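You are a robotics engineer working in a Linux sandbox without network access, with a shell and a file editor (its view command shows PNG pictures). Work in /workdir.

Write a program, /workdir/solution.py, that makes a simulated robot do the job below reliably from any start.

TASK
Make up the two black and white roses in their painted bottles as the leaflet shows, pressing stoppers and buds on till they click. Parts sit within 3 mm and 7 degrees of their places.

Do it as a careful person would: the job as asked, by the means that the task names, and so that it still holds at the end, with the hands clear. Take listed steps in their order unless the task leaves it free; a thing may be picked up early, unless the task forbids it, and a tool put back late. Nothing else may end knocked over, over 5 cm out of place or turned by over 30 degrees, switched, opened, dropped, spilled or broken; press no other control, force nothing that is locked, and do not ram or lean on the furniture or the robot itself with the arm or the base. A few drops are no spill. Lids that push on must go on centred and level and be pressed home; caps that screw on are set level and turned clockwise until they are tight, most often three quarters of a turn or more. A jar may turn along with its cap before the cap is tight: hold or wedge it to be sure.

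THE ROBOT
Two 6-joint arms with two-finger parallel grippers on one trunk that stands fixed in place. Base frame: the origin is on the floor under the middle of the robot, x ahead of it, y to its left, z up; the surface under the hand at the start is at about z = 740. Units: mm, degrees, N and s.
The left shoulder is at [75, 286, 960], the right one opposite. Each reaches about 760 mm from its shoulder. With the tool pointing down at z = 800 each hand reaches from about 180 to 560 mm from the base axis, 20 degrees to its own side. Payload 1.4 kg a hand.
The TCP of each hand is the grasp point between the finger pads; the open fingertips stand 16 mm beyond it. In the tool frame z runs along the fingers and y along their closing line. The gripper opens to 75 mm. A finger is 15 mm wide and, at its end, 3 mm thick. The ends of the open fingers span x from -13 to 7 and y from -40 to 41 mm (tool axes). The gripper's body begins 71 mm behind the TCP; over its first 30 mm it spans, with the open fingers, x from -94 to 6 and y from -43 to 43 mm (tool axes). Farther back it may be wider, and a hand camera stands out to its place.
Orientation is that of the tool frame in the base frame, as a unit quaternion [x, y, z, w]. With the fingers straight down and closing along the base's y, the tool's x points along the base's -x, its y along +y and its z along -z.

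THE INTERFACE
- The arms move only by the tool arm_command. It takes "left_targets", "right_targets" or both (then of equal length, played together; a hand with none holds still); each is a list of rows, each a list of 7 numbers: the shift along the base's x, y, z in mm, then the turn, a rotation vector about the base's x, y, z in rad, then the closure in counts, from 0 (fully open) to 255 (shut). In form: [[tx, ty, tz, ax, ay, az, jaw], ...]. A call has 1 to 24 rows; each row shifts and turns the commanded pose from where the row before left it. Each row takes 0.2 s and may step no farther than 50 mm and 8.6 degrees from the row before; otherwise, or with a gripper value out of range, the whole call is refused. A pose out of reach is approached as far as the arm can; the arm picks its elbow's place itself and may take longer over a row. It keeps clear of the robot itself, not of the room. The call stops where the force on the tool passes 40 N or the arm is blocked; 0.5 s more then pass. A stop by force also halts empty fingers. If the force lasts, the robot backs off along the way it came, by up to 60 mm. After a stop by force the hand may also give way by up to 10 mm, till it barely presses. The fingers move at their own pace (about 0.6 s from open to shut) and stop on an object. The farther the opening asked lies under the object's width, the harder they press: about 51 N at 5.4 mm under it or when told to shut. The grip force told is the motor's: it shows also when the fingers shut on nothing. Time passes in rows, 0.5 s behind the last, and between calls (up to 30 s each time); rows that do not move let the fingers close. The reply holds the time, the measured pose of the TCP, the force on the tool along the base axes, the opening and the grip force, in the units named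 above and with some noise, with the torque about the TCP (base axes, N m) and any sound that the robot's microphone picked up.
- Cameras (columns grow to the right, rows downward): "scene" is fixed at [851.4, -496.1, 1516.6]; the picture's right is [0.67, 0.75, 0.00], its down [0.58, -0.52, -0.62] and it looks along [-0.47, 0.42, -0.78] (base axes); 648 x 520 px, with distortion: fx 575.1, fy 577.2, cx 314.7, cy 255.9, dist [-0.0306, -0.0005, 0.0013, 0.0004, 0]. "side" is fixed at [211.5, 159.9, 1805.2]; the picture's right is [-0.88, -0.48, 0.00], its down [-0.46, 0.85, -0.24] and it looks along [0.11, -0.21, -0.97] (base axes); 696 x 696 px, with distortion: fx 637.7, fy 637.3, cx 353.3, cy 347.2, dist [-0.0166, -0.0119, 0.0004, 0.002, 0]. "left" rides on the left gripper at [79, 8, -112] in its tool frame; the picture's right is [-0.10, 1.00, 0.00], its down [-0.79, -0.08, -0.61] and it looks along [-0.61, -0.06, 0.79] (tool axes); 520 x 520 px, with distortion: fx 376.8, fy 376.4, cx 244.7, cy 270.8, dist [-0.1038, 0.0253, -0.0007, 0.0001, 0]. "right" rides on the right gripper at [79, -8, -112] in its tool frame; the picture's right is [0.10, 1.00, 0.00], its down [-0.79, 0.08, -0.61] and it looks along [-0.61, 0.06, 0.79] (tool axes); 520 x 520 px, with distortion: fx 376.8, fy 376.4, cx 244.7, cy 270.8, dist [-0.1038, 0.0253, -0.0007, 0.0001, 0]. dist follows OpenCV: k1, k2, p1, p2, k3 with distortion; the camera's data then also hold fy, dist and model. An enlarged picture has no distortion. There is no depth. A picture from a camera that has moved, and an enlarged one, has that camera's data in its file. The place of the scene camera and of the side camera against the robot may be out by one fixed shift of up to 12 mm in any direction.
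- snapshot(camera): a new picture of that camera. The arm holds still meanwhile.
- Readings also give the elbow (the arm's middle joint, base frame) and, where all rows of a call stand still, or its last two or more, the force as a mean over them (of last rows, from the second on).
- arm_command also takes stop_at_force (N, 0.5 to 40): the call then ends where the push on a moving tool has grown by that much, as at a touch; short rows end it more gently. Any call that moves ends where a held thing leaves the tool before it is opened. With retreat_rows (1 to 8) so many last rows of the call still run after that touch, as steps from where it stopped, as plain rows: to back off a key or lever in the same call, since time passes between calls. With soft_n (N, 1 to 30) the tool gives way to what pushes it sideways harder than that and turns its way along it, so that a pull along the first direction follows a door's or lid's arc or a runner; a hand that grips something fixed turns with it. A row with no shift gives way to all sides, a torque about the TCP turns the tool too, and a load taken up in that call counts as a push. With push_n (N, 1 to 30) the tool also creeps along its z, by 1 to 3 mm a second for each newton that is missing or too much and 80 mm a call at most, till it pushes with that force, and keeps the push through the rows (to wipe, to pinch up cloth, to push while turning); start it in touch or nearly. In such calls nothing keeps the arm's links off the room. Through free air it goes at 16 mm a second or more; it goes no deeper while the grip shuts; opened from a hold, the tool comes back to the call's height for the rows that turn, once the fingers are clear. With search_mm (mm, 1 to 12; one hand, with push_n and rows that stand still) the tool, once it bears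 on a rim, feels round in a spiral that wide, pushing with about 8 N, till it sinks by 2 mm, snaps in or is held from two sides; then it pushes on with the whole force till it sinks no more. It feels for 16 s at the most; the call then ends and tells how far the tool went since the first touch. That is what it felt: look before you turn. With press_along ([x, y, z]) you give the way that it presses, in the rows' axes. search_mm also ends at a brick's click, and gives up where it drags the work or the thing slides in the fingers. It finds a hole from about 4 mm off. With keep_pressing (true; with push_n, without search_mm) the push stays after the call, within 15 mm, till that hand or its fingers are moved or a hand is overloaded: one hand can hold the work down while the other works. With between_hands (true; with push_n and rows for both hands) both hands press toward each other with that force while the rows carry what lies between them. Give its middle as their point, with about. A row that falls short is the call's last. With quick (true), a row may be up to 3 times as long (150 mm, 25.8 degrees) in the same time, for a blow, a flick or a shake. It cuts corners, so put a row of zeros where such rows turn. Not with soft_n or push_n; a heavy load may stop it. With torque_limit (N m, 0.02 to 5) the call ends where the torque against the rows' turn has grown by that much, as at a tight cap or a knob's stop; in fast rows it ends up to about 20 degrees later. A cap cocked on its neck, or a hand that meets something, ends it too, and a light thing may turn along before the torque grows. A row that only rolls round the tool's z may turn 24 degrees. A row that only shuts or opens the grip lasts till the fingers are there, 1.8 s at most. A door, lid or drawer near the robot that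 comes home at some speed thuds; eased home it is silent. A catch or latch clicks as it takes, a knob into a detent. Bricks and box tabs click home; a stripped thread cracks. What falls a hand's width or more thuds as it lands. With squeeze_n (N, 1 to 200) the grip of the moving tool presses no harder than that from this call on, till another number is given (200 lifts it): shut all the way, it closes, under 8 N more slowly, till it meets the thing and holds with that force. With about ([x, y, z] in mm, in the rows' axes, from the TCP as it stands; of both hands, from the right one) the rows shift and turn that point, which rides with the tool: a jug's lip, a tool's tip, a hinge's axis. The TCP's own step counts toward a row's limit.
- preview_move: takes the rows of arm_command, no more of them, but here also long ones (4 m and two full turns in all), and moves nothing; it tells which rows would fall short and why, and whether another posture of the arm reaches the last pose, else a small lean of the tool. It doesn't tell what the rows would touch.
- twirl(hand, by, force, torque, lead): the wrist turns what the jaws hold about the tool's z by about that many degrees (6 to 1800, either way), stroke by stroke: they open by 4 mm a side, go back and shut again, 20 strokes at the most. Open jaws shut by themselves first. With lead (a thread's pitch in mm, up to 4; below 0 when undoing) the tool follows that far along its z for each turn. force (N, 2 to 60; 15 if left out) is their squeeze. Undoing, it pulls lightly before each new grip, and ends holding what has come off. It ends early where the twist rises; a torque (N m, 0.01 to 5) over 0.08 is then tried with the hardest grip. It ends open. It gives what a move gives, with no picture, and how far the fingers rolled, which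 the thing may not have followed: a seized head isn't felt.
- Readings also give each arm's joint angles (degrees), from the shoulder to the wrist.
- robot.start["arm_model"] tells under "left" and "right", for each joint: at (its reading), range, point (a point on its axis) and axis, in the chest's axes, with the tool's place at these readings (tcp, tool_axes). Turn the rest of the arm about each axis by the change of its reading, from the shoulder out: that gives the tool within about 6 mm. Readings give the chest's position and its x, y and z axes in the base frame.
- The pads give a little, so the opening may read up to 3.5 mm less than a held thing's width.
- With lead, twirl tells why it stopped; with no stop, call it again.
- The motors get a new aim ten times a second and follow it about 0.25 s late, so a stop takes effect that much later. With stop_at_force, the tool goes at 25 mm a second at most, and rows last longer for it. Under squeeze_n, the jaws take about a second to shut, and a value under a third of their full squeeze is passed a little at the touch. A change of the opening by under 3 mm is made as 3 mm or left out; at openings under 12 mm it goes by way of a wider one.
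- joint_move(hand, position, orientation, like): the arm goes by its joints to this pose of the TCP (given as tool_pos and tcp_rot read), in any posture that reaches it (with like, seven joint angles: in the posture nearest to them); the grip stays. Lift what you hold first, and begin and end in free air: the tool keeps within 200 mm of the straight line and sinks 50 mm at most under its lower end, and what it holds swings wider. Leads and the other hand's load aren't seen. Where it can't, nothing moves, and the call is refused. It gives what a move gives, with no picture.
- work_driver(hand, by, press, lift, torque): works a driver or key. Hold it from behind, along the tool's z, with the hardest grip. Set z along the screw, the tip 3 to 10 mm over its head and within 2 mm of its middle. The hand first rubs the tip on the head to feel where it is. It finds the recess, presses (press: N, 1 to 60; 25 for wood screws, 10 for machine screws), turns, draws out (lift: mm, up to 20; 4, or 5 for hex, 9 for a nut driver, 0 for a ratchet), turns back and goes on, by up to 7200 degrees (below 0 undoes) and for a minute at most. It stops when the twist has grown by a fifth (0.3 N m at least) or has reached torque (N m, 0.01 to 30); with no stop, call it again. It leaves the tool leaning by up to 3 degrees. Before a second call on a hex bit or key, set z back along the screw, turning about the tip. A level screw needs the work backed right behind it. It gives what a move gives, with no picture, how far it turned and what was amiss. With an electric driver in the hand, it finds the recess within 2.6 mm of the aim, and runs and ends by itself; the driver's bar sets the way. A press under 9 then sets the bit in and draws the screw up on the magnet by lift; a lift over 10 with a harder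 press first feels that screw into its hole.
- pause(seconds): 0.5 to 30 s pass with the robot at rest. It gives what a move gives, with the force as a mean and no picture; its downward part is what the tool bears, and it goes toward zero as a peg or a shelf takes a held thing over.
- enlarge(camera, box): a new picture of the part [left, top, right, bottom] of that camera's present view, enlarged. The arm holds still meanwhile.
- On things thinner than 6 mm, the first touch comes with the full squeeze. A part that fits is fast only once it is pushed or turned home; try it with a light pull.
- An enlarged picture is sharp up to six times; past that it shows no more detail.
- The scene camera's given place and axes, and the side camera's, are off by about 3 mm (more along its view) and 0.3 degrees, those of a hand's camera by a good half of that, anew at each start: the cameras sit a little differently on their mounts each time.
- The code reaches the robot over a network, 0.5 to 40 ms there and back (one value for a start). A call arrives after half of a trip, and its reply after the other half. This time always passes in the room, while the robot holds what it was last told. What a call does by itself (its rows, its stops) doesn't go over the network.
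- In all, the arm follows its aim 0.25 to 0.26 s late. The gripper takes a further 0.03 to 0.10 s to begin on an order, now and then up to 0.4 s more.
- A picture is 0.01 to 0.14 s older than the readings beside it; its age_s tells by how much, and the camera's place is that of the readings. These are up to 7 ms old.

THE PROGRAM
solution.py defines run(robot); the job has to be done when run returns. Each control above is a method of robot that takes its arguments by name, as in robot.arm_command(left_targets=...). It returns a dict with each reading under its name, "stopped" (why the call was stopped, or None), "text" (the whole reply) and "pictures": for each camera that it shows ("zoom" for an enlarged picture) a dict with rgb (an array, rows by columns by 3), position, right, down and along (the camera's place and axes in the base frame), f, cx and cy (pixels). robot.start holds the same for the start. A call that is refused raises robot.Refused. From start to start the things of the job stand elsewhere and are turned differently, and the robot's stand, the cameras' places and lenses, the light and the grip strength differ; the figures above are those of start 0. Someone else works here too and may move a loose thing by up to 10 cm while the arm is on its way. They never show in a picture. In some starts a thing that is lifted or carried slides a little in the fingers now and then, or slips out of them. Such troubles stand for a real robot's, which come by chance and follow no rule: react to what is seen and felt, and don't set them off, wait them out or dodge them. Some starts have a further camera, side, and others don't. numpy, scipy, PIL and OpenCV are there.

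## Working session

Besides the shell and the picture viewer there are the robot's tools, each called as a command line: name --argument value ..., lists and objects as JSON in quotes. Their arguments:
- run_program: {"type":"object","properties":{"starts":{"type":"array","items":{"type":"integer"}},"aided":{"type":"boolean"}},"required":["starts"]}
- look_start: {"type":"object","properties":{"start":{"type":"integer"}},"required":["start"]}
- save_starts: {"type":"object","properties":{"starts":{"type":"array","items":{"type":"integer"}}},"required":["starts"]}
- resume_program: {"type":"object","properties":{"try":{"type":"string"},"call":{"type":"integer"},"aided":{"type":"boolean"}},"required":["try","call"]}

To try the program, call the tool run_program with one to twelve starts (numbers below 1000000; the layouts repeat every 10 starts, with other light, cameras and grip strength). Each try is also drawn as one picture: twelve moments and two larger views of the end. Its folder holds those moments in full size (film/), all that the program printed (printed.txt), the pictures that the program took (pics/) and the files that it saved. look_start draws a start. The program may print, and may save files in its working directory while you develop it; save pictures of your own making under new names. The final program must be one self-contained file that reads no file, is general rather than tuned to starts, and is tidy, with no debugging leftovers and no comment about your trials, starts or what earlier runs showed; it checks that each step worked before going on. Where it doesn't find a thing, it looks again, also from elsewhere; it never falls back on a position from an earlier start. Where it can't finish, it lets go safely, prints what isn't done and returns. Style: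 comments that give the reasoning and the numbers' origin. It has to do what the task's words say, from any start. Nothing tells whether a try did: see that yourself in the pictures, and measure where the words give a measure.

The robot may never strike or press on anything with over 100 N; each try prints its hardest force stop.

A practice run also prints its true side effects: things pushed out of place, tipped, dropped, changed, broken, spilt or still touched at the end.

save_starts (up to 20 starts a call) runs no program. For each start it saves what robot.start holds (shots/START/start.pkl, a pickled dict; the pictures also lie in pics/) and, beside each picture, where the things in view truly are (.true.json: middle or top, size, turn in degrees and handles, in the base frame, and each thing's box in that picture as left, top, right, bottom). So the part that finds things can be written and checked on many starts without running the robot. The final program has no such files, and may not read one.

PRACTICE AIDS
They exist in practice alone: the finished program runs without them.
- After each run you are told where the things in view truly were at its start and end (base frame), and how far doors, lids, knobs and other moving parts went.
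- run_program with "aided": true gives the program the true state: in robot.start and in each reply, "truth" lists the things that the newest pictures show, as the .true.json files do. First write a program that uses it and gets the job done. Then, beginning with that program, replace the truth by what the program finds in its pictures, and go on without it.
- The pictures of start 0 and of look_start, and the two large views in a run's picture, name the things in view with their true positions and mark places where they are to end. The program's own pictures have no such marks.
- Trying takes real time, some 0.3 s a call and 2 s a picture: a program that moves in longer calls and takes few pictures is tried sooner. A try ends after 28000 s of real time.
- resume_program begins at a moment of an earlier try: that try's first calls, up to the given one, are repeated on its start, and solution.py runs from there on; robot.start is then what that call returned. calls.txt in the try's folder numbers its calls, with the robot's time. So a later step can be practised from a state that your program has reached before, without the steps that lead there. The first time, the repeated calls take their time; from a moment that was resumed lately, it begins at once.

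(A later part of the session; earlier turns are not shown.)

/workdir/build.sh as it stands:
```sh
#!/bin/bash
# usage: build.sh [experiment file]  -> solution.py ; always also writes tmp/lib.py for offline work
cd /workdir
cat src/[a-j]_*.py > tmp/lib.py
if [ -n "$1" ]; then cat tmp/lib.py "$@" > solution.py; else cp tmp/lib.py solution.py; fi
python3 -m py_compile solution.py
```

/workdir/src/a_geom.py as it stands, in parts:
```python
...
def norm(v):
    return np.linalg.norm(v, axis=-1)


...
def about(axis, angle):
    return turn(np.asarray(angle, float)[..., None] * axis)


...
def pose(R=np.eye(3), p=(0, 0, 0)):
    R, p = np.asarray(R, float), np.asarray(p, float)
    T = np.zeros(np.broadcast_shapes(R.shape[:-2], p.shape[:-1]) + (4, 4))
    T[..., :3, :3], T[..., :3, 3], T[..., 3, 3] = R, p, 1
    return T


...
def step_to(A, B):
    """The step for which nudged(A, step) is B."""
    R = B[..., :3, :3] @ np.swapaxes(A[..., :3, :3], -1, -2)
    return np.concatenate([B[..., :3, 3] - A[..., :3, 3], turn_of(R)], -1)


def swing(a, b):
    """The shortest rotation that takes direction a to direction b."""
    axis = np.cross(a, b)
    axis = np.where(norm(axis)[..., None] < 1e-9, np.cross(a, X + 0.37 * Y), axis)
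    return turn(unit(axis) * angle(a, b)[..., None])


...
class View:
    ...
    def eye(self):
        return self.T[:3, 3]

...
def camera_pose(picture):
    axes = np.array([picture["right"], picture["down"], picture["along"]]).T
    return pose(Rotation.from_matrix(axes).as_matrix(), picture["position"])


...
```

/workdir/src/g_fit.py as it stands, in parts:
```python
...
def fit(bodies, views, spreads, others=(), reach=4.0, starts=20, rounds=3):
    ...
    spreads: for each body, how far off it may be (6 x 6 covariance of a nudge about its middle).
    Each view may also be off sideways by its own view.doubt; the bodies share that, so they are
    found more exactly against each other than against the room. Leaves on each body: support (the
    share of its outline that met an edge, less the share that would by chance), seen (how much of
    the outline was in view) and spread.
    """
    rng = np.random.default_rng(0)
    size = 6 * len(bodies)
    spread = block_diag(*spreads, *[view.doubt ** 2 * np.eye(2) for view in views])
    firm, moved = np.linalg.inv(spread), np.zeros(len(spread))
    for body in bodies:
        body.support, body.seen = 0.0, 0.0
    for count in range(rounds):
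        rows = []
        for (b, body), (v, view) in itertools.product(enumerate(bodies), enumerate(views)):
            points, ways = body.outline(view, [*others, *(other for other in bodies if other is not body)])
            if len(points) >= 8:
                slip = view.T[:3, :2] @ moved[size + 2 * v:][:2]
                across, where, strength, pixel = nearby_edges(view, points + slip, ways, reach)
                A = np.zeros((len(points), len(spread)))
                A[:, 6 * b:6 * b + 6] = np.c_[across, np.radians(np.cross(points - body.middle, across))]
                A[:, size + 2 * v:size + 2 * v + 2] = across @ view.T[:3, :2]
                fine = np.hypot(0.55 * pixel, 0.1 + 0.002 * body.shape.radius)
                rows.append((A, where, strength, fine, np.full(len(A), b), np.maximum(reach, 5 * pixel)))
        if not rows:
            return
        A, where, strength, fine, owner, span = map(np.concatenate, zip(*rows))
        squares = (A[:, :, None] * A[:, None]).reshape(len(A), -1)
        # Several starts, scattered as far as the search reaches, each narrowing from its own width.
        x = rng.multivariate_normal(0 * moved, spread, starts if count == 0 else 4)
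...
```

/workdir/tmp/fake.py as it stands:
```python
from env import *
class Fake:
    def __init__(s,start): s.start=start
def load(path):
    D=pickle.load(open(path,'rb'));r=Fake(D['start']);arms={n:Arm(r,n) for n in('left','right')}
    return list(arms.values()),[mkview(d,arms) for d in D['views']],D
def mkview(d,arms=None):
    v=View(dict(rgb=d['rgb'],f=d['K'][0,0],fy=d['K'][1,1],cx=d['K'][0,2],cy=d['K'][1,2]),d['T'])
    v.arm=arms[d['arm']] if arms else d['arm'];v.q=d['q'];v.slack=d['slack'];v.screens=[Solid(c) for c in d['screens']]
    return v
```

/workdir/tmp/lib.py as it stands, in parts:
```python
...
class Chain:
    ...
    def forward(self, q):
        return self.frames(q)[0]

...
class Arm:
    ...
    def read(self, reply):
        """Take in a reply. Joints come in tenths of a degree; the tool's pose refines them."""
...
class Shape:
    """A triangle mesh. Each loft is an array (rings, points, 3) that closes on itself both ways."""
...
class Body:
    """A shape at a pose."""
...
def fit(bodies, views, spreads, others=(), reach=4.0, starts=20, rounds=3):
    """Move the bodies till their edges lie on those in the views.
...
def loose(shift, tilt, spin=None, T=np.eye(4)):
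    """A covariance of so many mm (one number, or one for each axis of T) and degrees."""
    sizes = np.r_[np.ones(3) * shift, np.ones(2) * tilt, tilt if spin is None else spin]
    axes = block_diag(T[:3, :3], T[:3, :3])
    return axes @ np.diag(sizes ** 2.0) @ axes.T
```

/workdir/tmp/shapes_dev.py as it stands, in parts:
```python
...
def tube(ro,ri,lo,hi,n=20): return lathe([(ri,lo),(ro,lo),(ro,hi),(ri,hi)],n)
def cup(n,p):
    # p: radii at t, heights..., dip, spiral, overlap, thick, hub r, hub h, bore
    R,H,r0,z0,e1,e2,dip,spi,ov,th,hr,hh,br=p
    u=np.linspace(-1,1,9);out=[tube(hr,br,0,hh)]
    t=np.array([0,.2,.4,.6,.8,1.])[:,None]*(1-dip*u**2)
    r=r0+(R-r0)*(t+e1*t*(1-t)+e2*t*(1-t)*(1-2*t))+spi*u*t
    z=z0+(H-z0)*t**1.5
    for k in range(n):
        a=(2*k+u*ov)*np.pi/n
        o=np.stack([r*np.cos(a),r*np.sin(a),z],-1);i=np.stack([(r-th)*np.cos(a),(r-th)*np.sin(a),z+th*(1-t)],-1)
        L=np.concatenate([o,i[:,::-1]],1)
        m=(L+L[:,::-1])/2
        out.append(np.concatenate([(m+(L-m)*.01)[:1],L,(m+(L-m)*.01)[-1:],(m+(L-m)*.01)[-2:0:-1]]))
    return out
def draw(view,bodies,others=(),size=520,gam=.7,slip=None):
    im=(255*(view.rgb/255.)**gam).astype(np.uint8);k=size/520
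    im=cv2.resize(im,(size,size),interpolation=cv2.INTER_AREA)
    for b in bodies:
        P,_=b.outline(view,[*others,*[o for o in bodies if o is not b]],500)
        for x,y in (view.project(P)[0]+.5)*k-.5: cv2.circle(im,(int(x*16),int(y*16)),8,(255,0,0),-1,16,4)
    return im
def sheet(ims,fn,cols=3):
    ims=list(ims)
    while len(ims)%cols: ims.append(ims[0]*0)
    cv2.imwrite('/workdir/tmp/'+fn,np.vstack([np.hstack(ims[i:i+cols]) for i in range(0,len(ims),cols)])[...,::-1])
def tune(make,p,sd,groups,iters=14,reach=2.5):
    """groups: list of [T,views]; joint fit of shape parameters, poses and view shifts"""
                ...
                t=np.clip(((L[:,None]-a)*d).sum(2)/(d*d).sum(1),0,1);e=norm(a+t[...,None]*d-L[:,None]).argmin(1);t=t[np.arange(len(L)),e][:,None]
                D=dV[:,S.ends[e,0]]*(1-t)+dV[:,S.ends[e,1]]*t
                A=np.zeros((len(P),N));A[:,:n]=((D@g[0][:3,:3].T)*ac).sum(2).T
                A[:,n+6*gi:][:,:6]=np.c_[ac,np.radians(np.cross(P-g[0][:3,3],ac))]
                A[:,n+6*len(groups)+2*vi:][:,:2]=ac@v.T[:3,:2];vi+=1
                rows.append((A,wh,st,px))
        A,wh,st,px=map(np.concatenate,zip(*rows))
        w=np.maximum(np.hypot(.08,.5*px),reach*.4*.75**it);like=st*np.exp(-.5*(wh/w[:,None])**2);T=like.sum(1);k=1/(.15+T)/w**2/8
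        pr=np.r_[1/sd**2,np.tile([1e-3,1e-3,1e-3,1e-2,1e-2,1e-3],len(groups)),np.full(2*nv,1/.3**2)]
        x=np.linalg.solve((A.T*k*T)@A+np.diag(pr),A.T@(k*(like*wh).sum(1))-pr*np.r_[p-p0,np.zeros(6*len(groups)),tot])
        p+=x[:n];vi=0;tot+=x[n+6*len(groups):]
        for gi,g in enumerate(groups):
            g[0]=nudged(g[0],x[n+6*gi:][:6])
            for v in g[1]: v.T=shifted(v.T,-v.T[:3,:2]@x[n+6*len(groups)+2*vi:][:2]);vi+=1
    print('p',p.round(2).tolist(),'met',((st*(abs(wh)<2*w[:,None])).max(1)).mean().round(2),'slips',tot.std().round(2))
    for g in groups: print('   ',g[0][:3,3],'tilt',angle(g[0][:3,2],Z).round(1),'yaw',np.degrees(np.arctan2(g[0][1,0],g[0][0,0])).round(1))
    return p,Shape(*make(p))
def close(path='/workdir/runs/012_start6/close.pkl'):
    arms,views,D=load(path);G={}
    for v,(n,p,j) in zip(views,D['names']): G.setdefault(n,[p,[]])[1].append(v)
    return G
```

View /workdir/tmp/a.png

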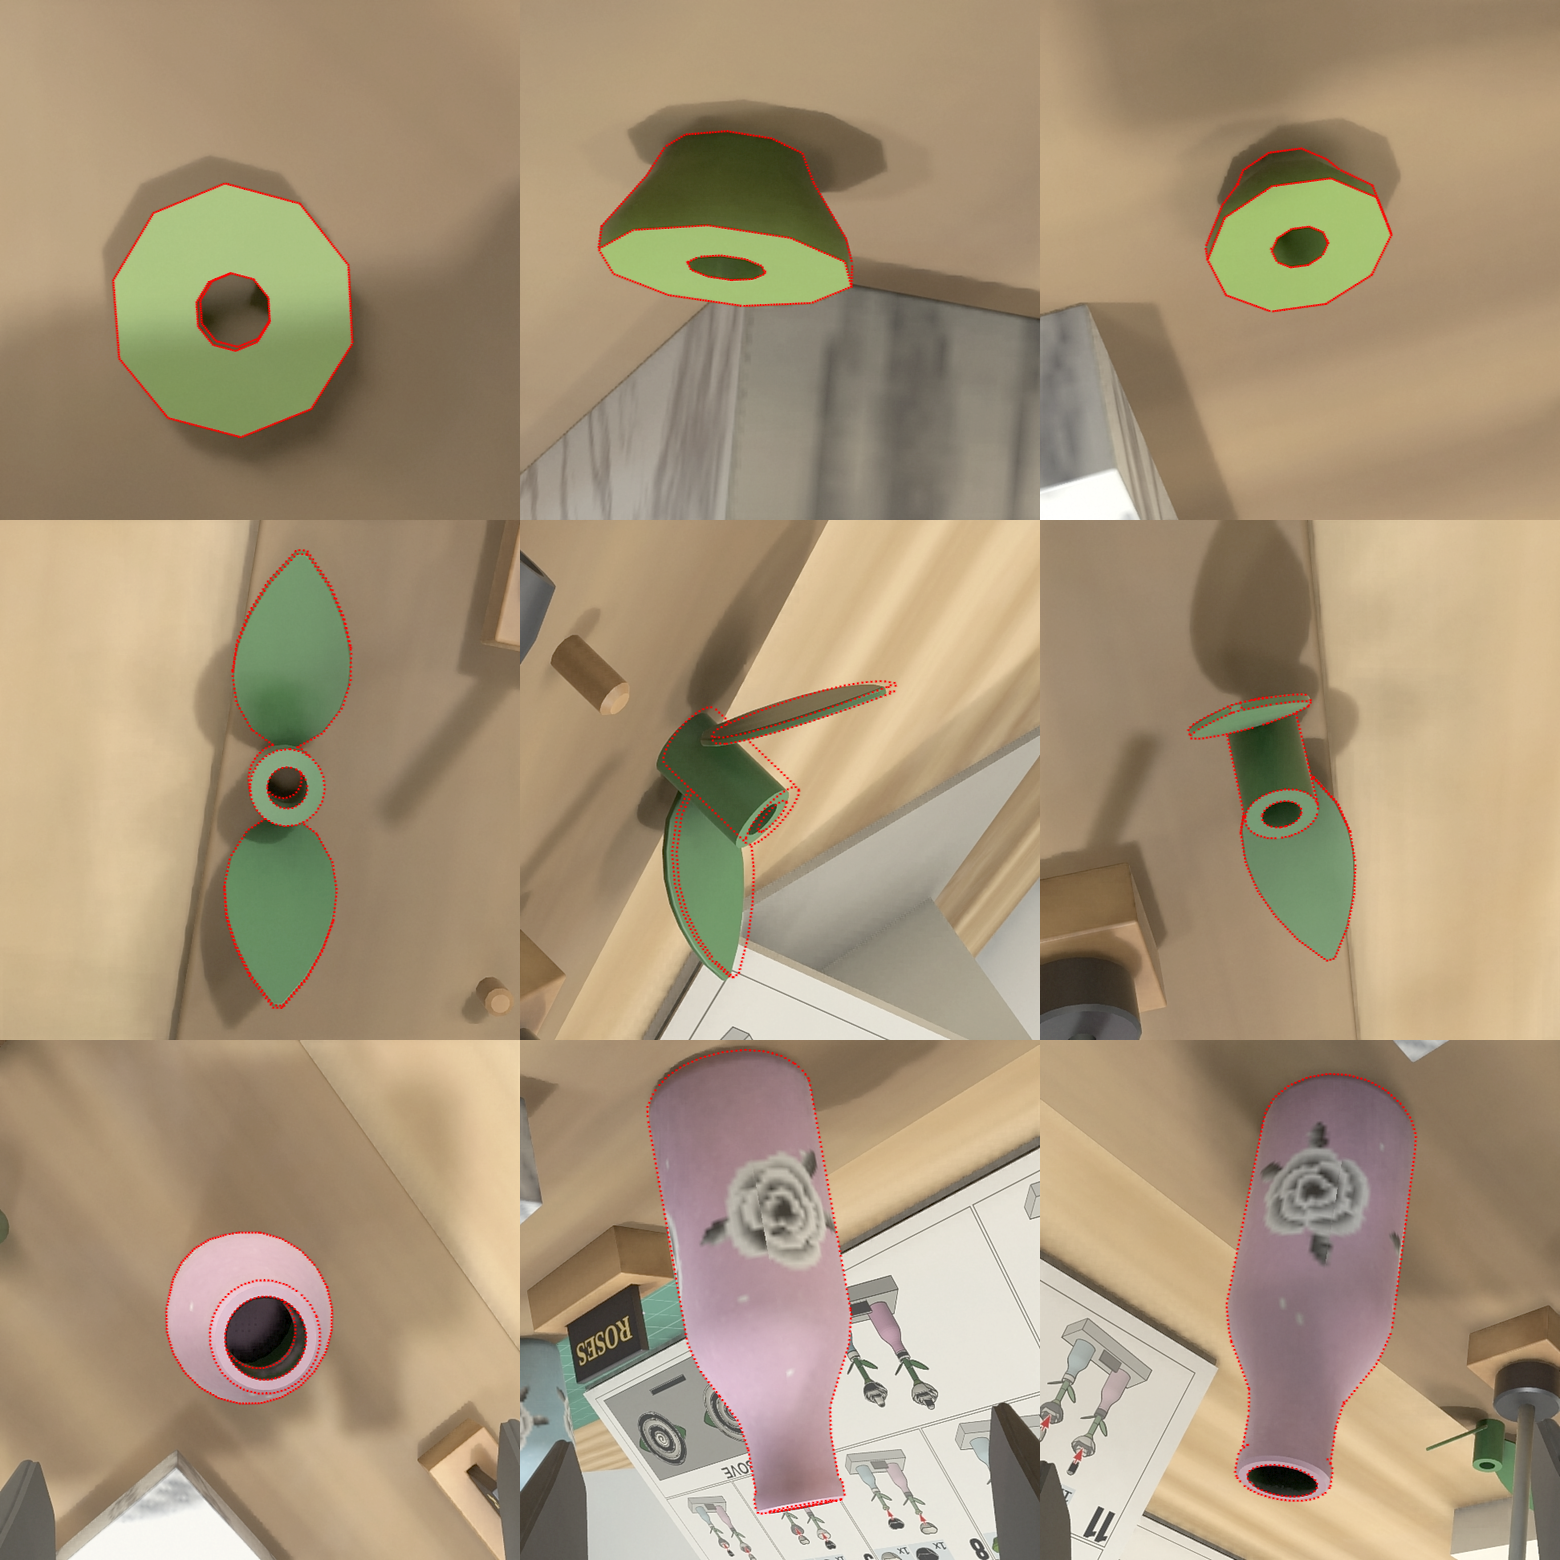

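```bash
cd /workdir/tmp; cat > t.py <<'E'
from shapes_dev import *
G=close();ims=[]
for n in G:
    for v in G[n][1]: v.doubt=1.0;v.T0=v.T.copy()
def go(make,p,sd,names,h,yaws=(0,),show=1,tilt=3):
    S=Shape(*make(p));groups=[]
    for n in names:
        best=None
        for y in yaws:
            b=Body(S,pose(about(Z,y),G[n][0]-Z*h-[5,0,3.5]));t=time.time()
            fit([b],G[n][1],[loose(3,tilt,15)],reach=6)
            if best is None or b.support>best.support: best=b
        print(n,round(best.support,2),round(best.seen,1),round(time.time()-t,2));groups.append([best.T,G[n][1]])
    p,S=tune(make,p,sd,groups,iters=18,reach=4)
    for g in groups:
        for v in g[1]: print('        slip',(v.T-v.T0)[:3,3],v.q.round())
    for g in groups[:show]: ims.extend(draw(v,[Body(S,g[0])]) for v in g[1])
go(lambda p:[tube(p[0],p[1],0,p[2])],[6,3.4,28],[1,1,1],['sleeveL','sleeveR'],14,show=1)
sd=[1,1,2,2,.3,.3,.1,.5,.1,.2,.5,2,.2]
go(lambda p:cup(5,p),[27.3,27,6,1,.4,0,.3,.7,1.25,1.2,6.6,6,3.5],sd,['largeW','largeB'],13,range(0,72,12))
go(lambda p:cup(4,p),[21,27,6,1,.5,0,.3,.7,1.25,1.2,6.6,6,3.5],sd,['medB','medW'],13,range(0,90,15))
go(lambda p:cup(3,p),[14.3,25,6,1,.6,0,.3,.7,1.25,1.2,6.6,6,3.5],sd,['smallW'],12,range(0,120,15))
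sheet([cv2.resize(i,(420,420),interpolation=cv2.INTER_AREA) for i in ims],'a.png')
E
sed -i 's/np.full(2\*nv,1\/.3\*\*2)/np.full(2*nv,1\/1.**2)/' shapes_dev.py; python3 t.py
```

```text
sleeveL 0.82 2.1 0.13
sleeveR 0.84 2.3 0.13
p [6.22, 3.53, 27.83] met 0.86 slips 0.6
    [466.56 182.42 748.41] tilt 0.3 yaw -6.2
    [ 358.9  -334.61  748.33] tilt 0.2 yaw 0.1
        slip [0.81 1.37 0.59] [ 0. 41. 68. 75. 70. 51.]
        slip [-0.18 -0.58  0.61] [  8.   3. 159. -33.  78.   2.]
        slip [0.28 0.11 0.77] [ 33.  18. 112.  36. 118.  84.]
        slip [ 0.11 -0.2  -0.04] [ 15.  29.  99.  64. 108. -45.]
        slip [0.27 0.26 0.15] [ 31.  23. 128.  38. 141.  70.]
        slip [-0.31  0.69  0.77] [-32. -15. 147.  28.  60. -76.]
largeW 0.22 1.4 0.06
largeB 0.24 1.6 0.06
p [28.35, 27.02, 7.0, -0.17, 0.72, 0.0, 0.16, 0.59, 1.23, 1.07, 6.58, 6.58, 3.56] met 0.38 slips 0.56
    [ 434.24 -195.88  745.16] tilt 0.4 yaw 69.4
    [289.5  218.6  746.58] tilt 0.4 yaw 70.0
        slip [-0.59  0.9   0.38] [ 32.  35.  90.  58. 106. -72.]
        slip [ 0.65 -0.46 -0.1 ] [ -9. -12. 167. -22.  58. -60.]
        slip [-0.86 -0.49 -0.39] [ 25.  19. 122.  21. 117.  89.]
        slip [0.33 0.3  0.12] [ -9.  19. 115.  61.  70.  54.]
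        slip [ 0.53  0.14 -0.31] [-18.  39. 104.  72.  48. -85.]
        slip [-0.17 -0.11 -0.23] [ 33. -15. 139.  44. 103.  26.]
medB 0.23 1.4 0.05
medW 0.24 1.4 0.04
p [21.29, 27.44, 6.97, 0.63, 0.78, -0.0, 0.15, 0.5, 1.29, 0.79, 6.58, 6.31, 3.57] met 0.28 slips 0.45
    [454.76 237.47 744.96] tilt 1.4 yaw -14.5
    [ 637.85 -271.14  738.27] tilt 0.9 yaw -8.3
        slip [-0.31 -0.46  0.14] [  25.   23.  117.   30.  108. -111.]
        slip [ 0.01  0.66 -0.06] [-13.  13. 160. -43.  58.  23.]
        slip [ 0.57 -0.27 -0.21] [ 26.  25. 107.  43. 122. 110.]
        slip [-0.8  -0.65 -0.11] [-16.  51.  73.  37.  54.  99.]
        slip [0.07 0.02 0.39] [-13.  58.  59.  41.  49. -32.]
        slip [-0.11  0.23 -0.24] [-17.  41.  98.   8.  51.  44.]
smallW 0.27 1.5 0.05
p [15.24, 24.86, 6.38, -0.21, 0.64, 0.01, 0.07, 0.87, 1.09, 1.23, 6.67, 4.19, 3.61] met 0.35 slips 0.51
    [ 496.4  -406.41  736.57] tilt 0.8 yaw -4.7
        slip [-0.89 -0.5   0.09] [-31.  59.  45.  84.  67.  65.]
        slip [0.58 0.34 0.06] [  0.  17. 130.   1. 119.  64.]
        slip [ 0.08 -0.14  0.03] [-20.  21. 117.  15.  74. -41.]
```

View /workdir/tmp/a.png

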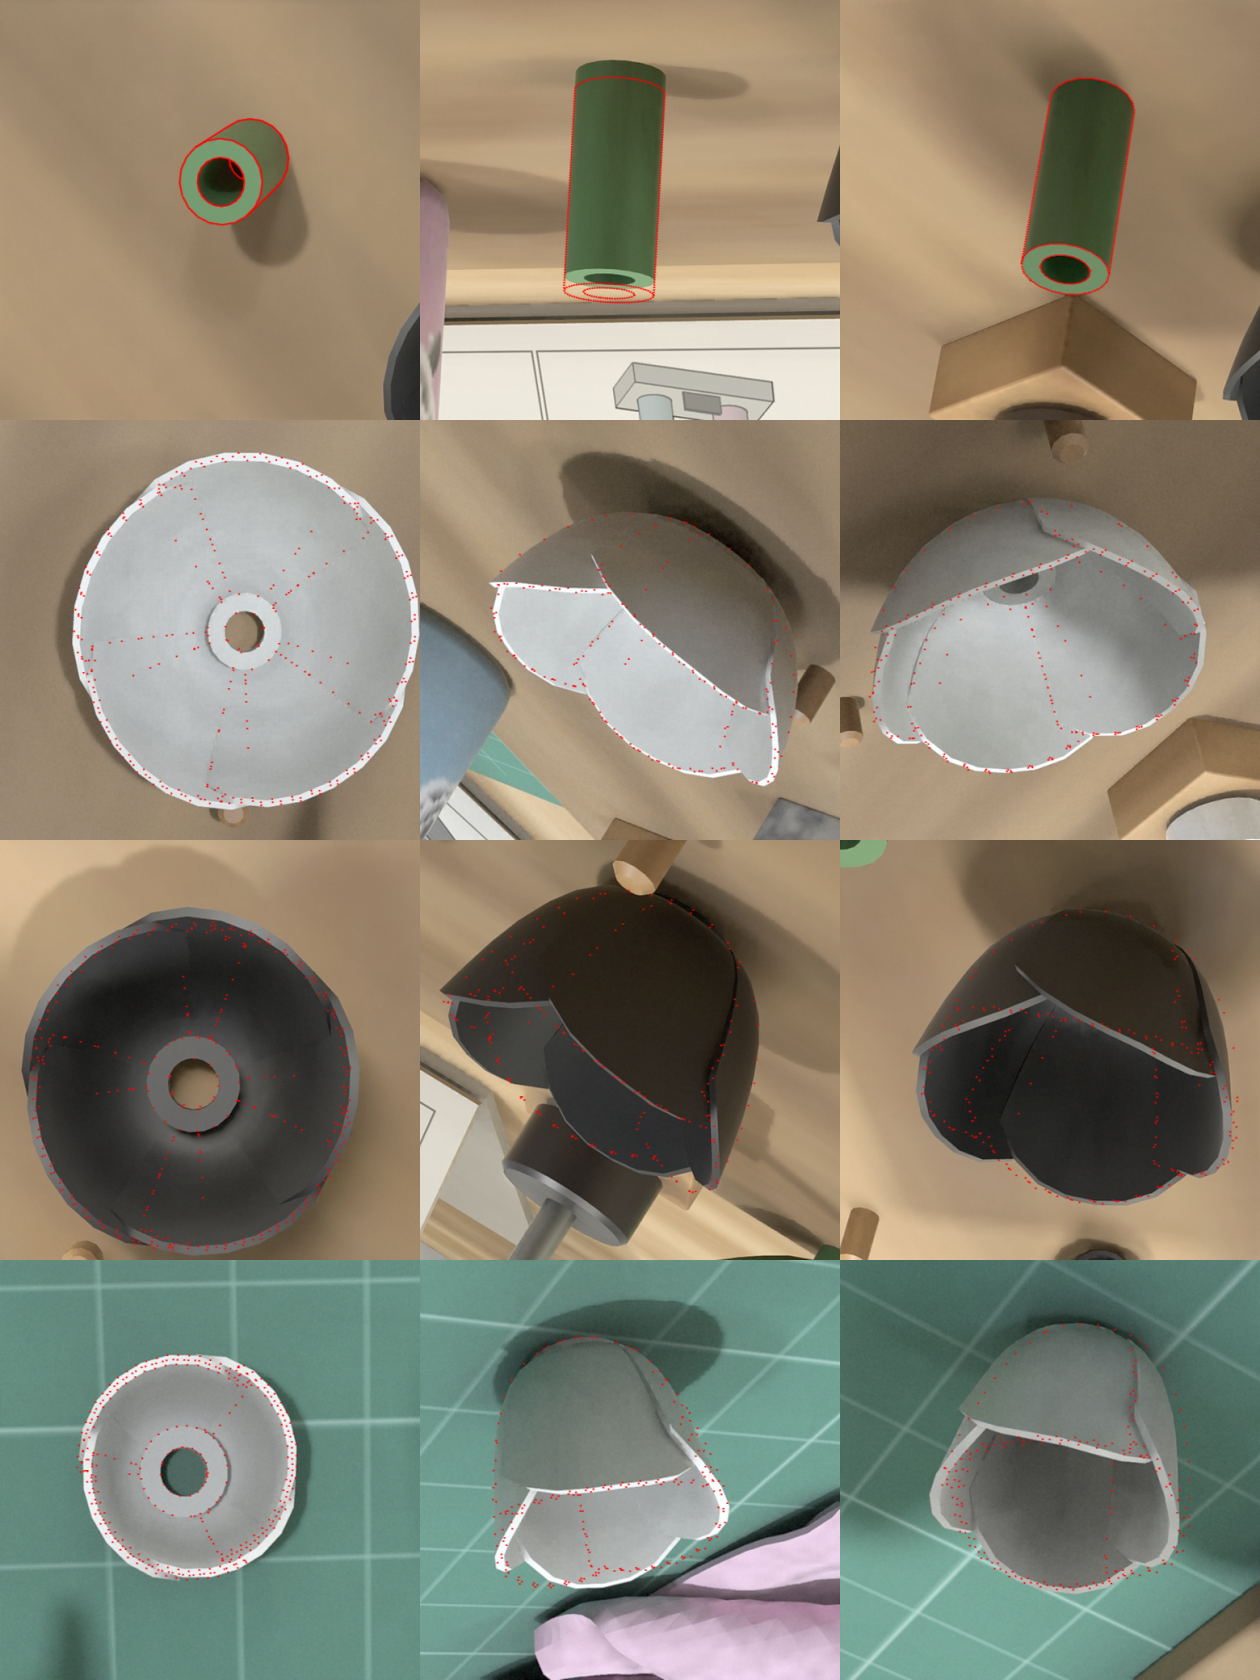

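```bash
cd /workdir && python3 - <<'E'
s=open('src/g_fit.py').read()
s=s.replace("""    spread = block_diag(*spreads, *[view.doubt ** 2 * np.eye(2) for view in views])
""","""    # Apparent size says little of distance: a tenth of a millimetre in a model is 1% of a small part.
    spread = block_diag(*spreads, *[np.diag([view.doubt, view.doubt, 2.0]) ** 2 for view in views])
""")
s=s.replace("""                slip = view.T[:3, :2] @ moved[size + 2 * v:][:2]
""","""                axes = swing(view.T[:3, 2], bodies[0].middle - view.eye) @ view.T[:3, :3]
                slip = axes @ moved[size + 3 * v:][:3]
""")
s=s.replace("A[:, size + 2 * v:size + 2 * v + 2] = across @ view.T[:3, :2]","A[:, size + 3 * v:size + 3 * v + 3] = across @ axes")
open('src/g_fit.py','w').write(s)
s=open('tmp/shapes_dev.py').read()
a=s.index('def cup');b=s.index('def draw')
s=s[:a]+'''def cup(n,p):
    H,z0,dip,spi,th,hr,hh,br=p[:8];rs=p[8:]
    u=np.tile((np.arange(8)-4)/4,n);a=np.arange(8*n)*np.pi/4/n-np.pi/n
    t=np.array([0,.08,.22,.45,.72,1.])
    f=t[:,None]*(1-dip*u**2*t[:,None]);z=z0+(H-z0)*f
    r=np.interp(f,t,rs)+spi*np.where(u==-1,0,u)*f
    o=np.stack([r*np.cos(a),r*np.sin(a),z],-1);i=np.stack([(r-th)*np.cos(a),(r-th)*np.sin(a),z+th*(1-t[:,None])],-1)
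    i[0,:,:2]*=.9
    return [tube(hr,br,0,hh),np.concatenate([o,i[::-1]])]
'''+s[b:]
open('tmp/shapes_dev.py','w').write(s)
E
./build.sh; cd tmp; python3 - <<'E'
s=open('t.py').read()
a=s.index('go(lambda p:[tube');b=s.index('sheet(')
s=s[:a]+'''go(lambda p:[tube(p[0],p[1],0,p[2])],[6.2,3.5,28],[1,1,1],['sleeveL','sleeveR'],14,show=1)
sd=[1,1,.1,.5,.2,.5,2,.2,.3,2,2,2,2,2]
go(lambda p:cup(5,p),[27,0,.2,.5,1.2,6.6,6.5,3.55,6.5,12,17.5,22.7,26,28],sd,['largeW','largeB'],13,range(0,72,12))
go(lambda p:cup(4,p),[27,0,.2,.5,1.2,6.6,6.5,3.55,6.5,10,14,17.7,20.3,21.5],sd,['medB','medW'],13,range(0,90,15))
go(lambda p:cup(3,p),[25,0,.2,.5,1.2,6.6,6.5,3.55,6.5,8.3,10.5,12.5,14,14.7],sd,['smallW'],12,range(0,120,15))
'''+s[b:]
s=s.replace("        for v in g[1]: print('        slip',(v.T-v.T0)[:3,3],v.q.round())","        print('        slip',[norm((v.T-v.T0)[:3,3]).round(1).item() for v in g[1]])")
open('t.py','w').write(s)
E
python3 t.py
```

```text
sleeveL 0.86 2.2 0.13
sleeveR 0.85 2.3 0.12
p [6.25, 3.55, 28.1] met 0.96 slips 0.66
    [466.8  183.6  746.62] tilt 0.3 yaw -5.7
    [ 359.07 -333.52  746.77] tilt 0.1 yaw -5.7
        slip [2.8, 1.2, 0.6]
        slip [1.0, 1.7, 1.5]
largeW 0.47 2.2 0.06
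largeB 0.54 2.3 0.06
p [26.97, 0.89, 0.13, 0.64, 1.2, 6.59, 5.83, 3.57, 6.5, 15.16, 19.87, 23.85, 27.62, 28.24] met 0.8 slips 0.93
    [ 434.64 -195.28  746.5 ] tilt 0.2 yaw 71.8
    [290.44 218.29 747.05] tilt 0.3 yaw 73.7
        slip [1.6, 1.9, 1.0]
        slip [1.3, 1.4, 0.5]
medB 0.42 2.1 0.07
medW 0.43 2.0 0.06
p [26.78, 0.06, 0.03, 0.73, 1.17, 6.61, 6.21, 3.57, 6.59, 11.26, 15.09, 18.15, 19.94, 21.51] met 0.53 slips 0.41
    [455.19 237.25 745.99] tilt 0.7 yaw 71.0
    [ 639.16 -270.12  737.59] tilt 1.2 yaw 34.7
        slip [0.6, 1.3, 0.2]
        slip [0.4, 0.3, 0.4]
smallW 0.42 2.0 0.06
p [24.8, -0.1, 0.02, 0.77, 1.25, 6.73, 2.41, 3.62, 6.53, 8.85, 11.27, 12.81, 14.09, 15.18] met 0.59 slips 0.6
    [ 496.59 -406.93  736.28] tilt 0.9 yaw -5.5
        slip [1.4, 0.5, 0.5]
```

View /workdir/tmp/a.png

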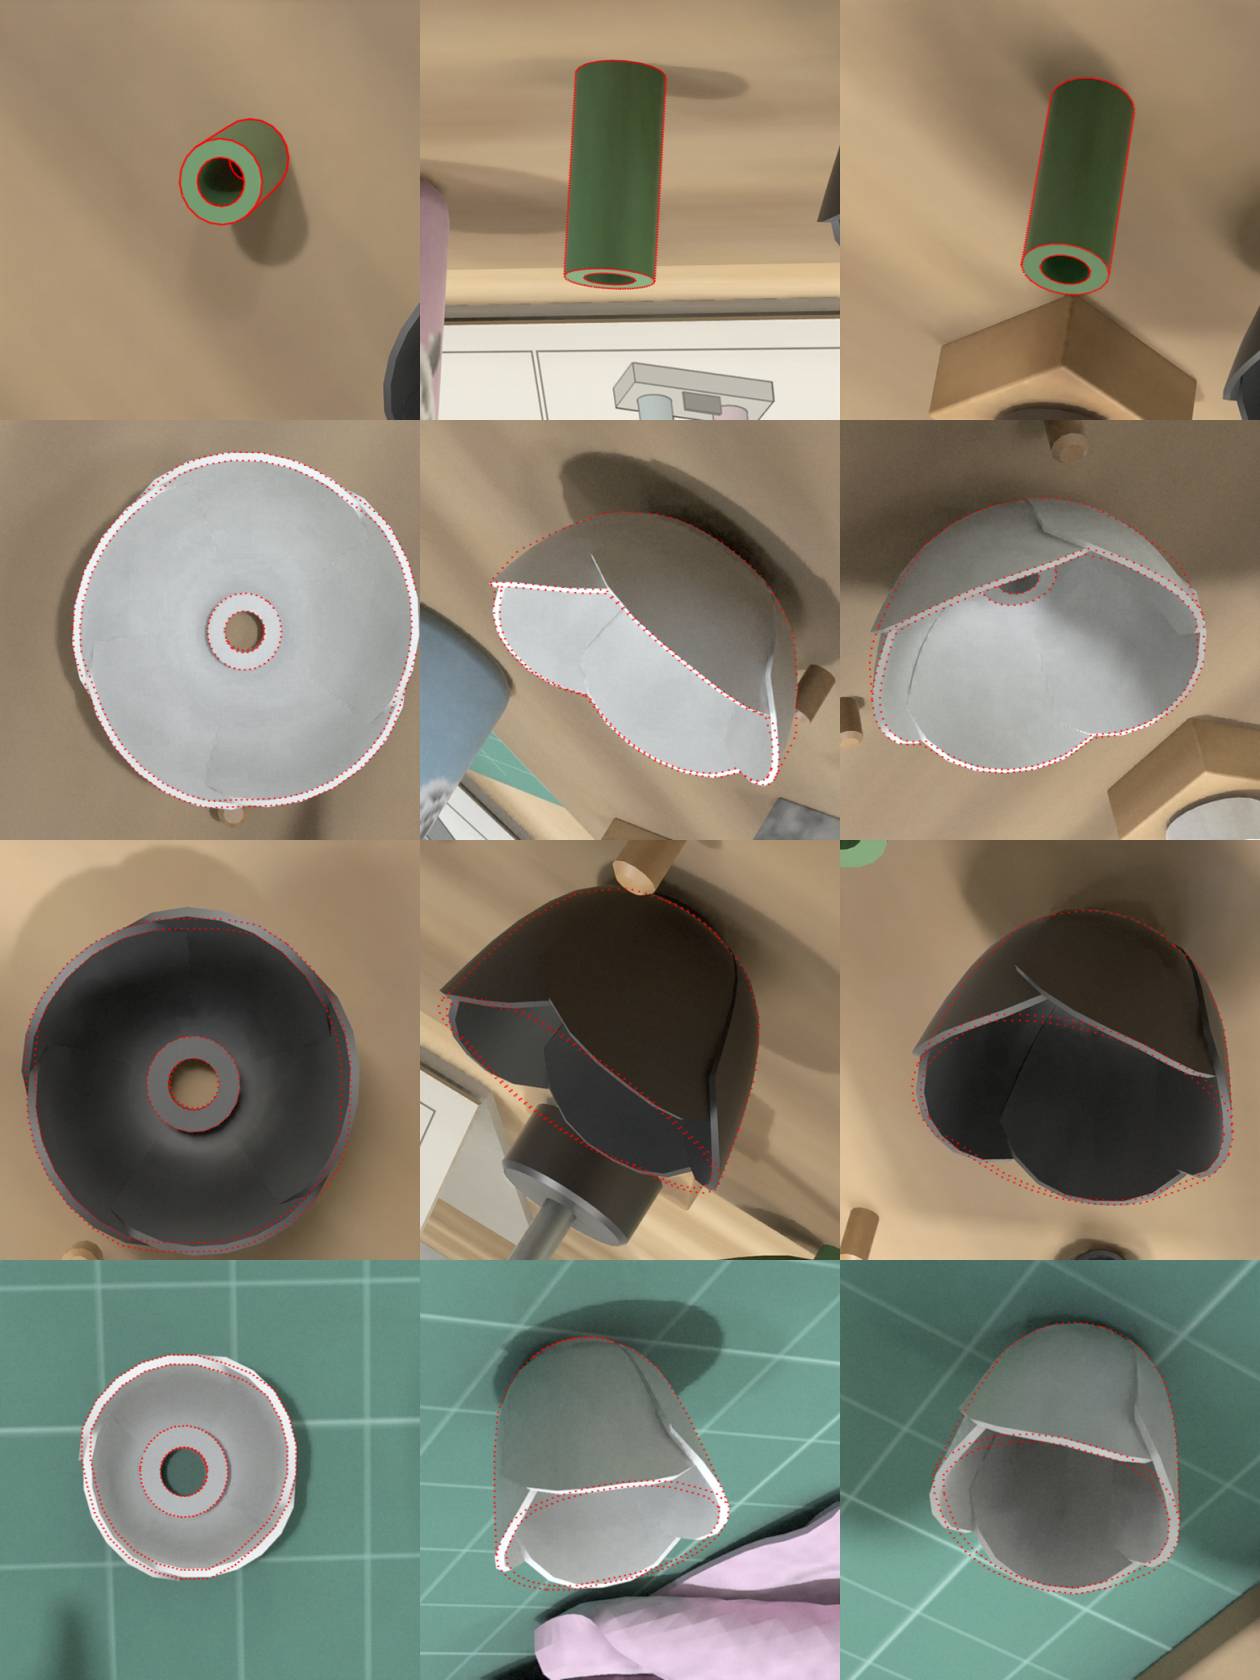

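```bash
cd /workdir/tmp; cat > t2.py <<'E'
from shapes_dev import *
arms,views,D=load('/workdir/runs/012_start6/close.pkl')
js=sorted(glob.glob('/workdir/runs/012_start6/pics/*zoom*.json'));print(len(js),len(views),json.load(open(js[0])))
R=[]
for j,v in zip(js,views):
    d=json.load(open(j));R.append(step_to(v.arm.ideal.forward(v.q)@v.arm.given_mount,camera_pose(d)))
print(np.array(R).std(0),np.abs(R).max(0))
E
python3 t2.py; python3 - <<'E'
s=open('t.py').read()
a=s.index('go(lambda p:[tube');b=s.index('sheet(')
s=s[:a]+'''sd=[1,1,.1,.5,.2,.5,2,.2,.3,2,2,2,2,2]
go(lambda p:cup(5,p),[27,.5,.13,.6,1.2,6.6,6,3.55,6.5,14.5,19.8,23.8,26.3,28.2],sd,['largeB','largeW'],13,range(0,72,12))
go(lambda p:cup(5,p),[27,.5,.13,.6,1.2,6.6,6,3.55,6.5,11,15,18,20,21.5],sd,['medB','medW'],13,range(0,72,12))
G['smallB'][0]=G['smallB'][0]+[0,0,0]
go(lambda p:cup(4,p),[25,.5,.13,.6,1.2,6.6,6,3.55,6.5,8.8,11,12.7,14,15],sd,['smallW','smallB'],12,range(0,90,15),show=2,tilt=6)
'''+s[b:]
open('t.py','w').write(s)
E
python3 t.py
```

```text
60 60 {'position': [517.8, 147.0, 1062.3], 'right': [0.774, -0.6251, 0.1014], 'down': [-0.6135, -0.7005, 0.3646], 'along': [-0.1569, -0.3444, -0.9256], 'f': 906.2, 'cx': 264.3, 'cy': 516.9, 'age_s': 0.031}
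[0.35 0.41 0.24 0.03 0.03 0.03] [0.62 0.96 0.63 0.09 0.08 0.06]
largeB 0.73 2.3 0.06
largeW 0.71 2.2 0.06
p [26.17, 0.34, 0.13, 0.64, 1.2, 6.59, 5.02, 3.57, 6.5, 15.64, 20.05, 23.93, 27.69, 28.25] met 0.8 slips 0.94
    [290.5  218.31 747.81] tilt 0.3 yaw 1.7
    [ 434.65 -195.23  747.26] tilt 0.2 yaw -0.2
        slip [1.3, 1.4, 0.5]
        slip [1.6, 1.8, 0.9]
medB 0.74 2.1 0.05
medW 0.71 2.0 0.06
p [26.84, 0.14, 0.13, 0.62, 1.19, 6.62, 6.31, 3.58, 6.67, 11.77, 15.45, 18.38, 20.53, 21.84] met 0.78 slips 0.85
    [454.02 237.68 746.07] tilt 0.1 yaw 15.8
    [ 639.57 -269.62  736.16] tilt 0.1 yaw 38.7
        slip [1.0, 1.8, 1.1]
        slip [0.7, 1.1, 1.3]
smallW 0.7 2.0 0.04
smallB 0.69 2.0 0.04
p [24.23, -0.0, 0.13, 0.59, 1.19, 6.61, 5.7, 3.56, 6.6, 9.47, 11.34, 12.91, 14.3, 15.38] met 0.8 slips 0.65
    [ 496.24 -406.93  738.78] tilt 0.1 yaw 25.0
    [270.58  85.03 740.62] tilt 11.4 yaw 54.9
        slip [1.2, 1.7, 1.1]
        slip [1.5, 1.2, 0.8]
```

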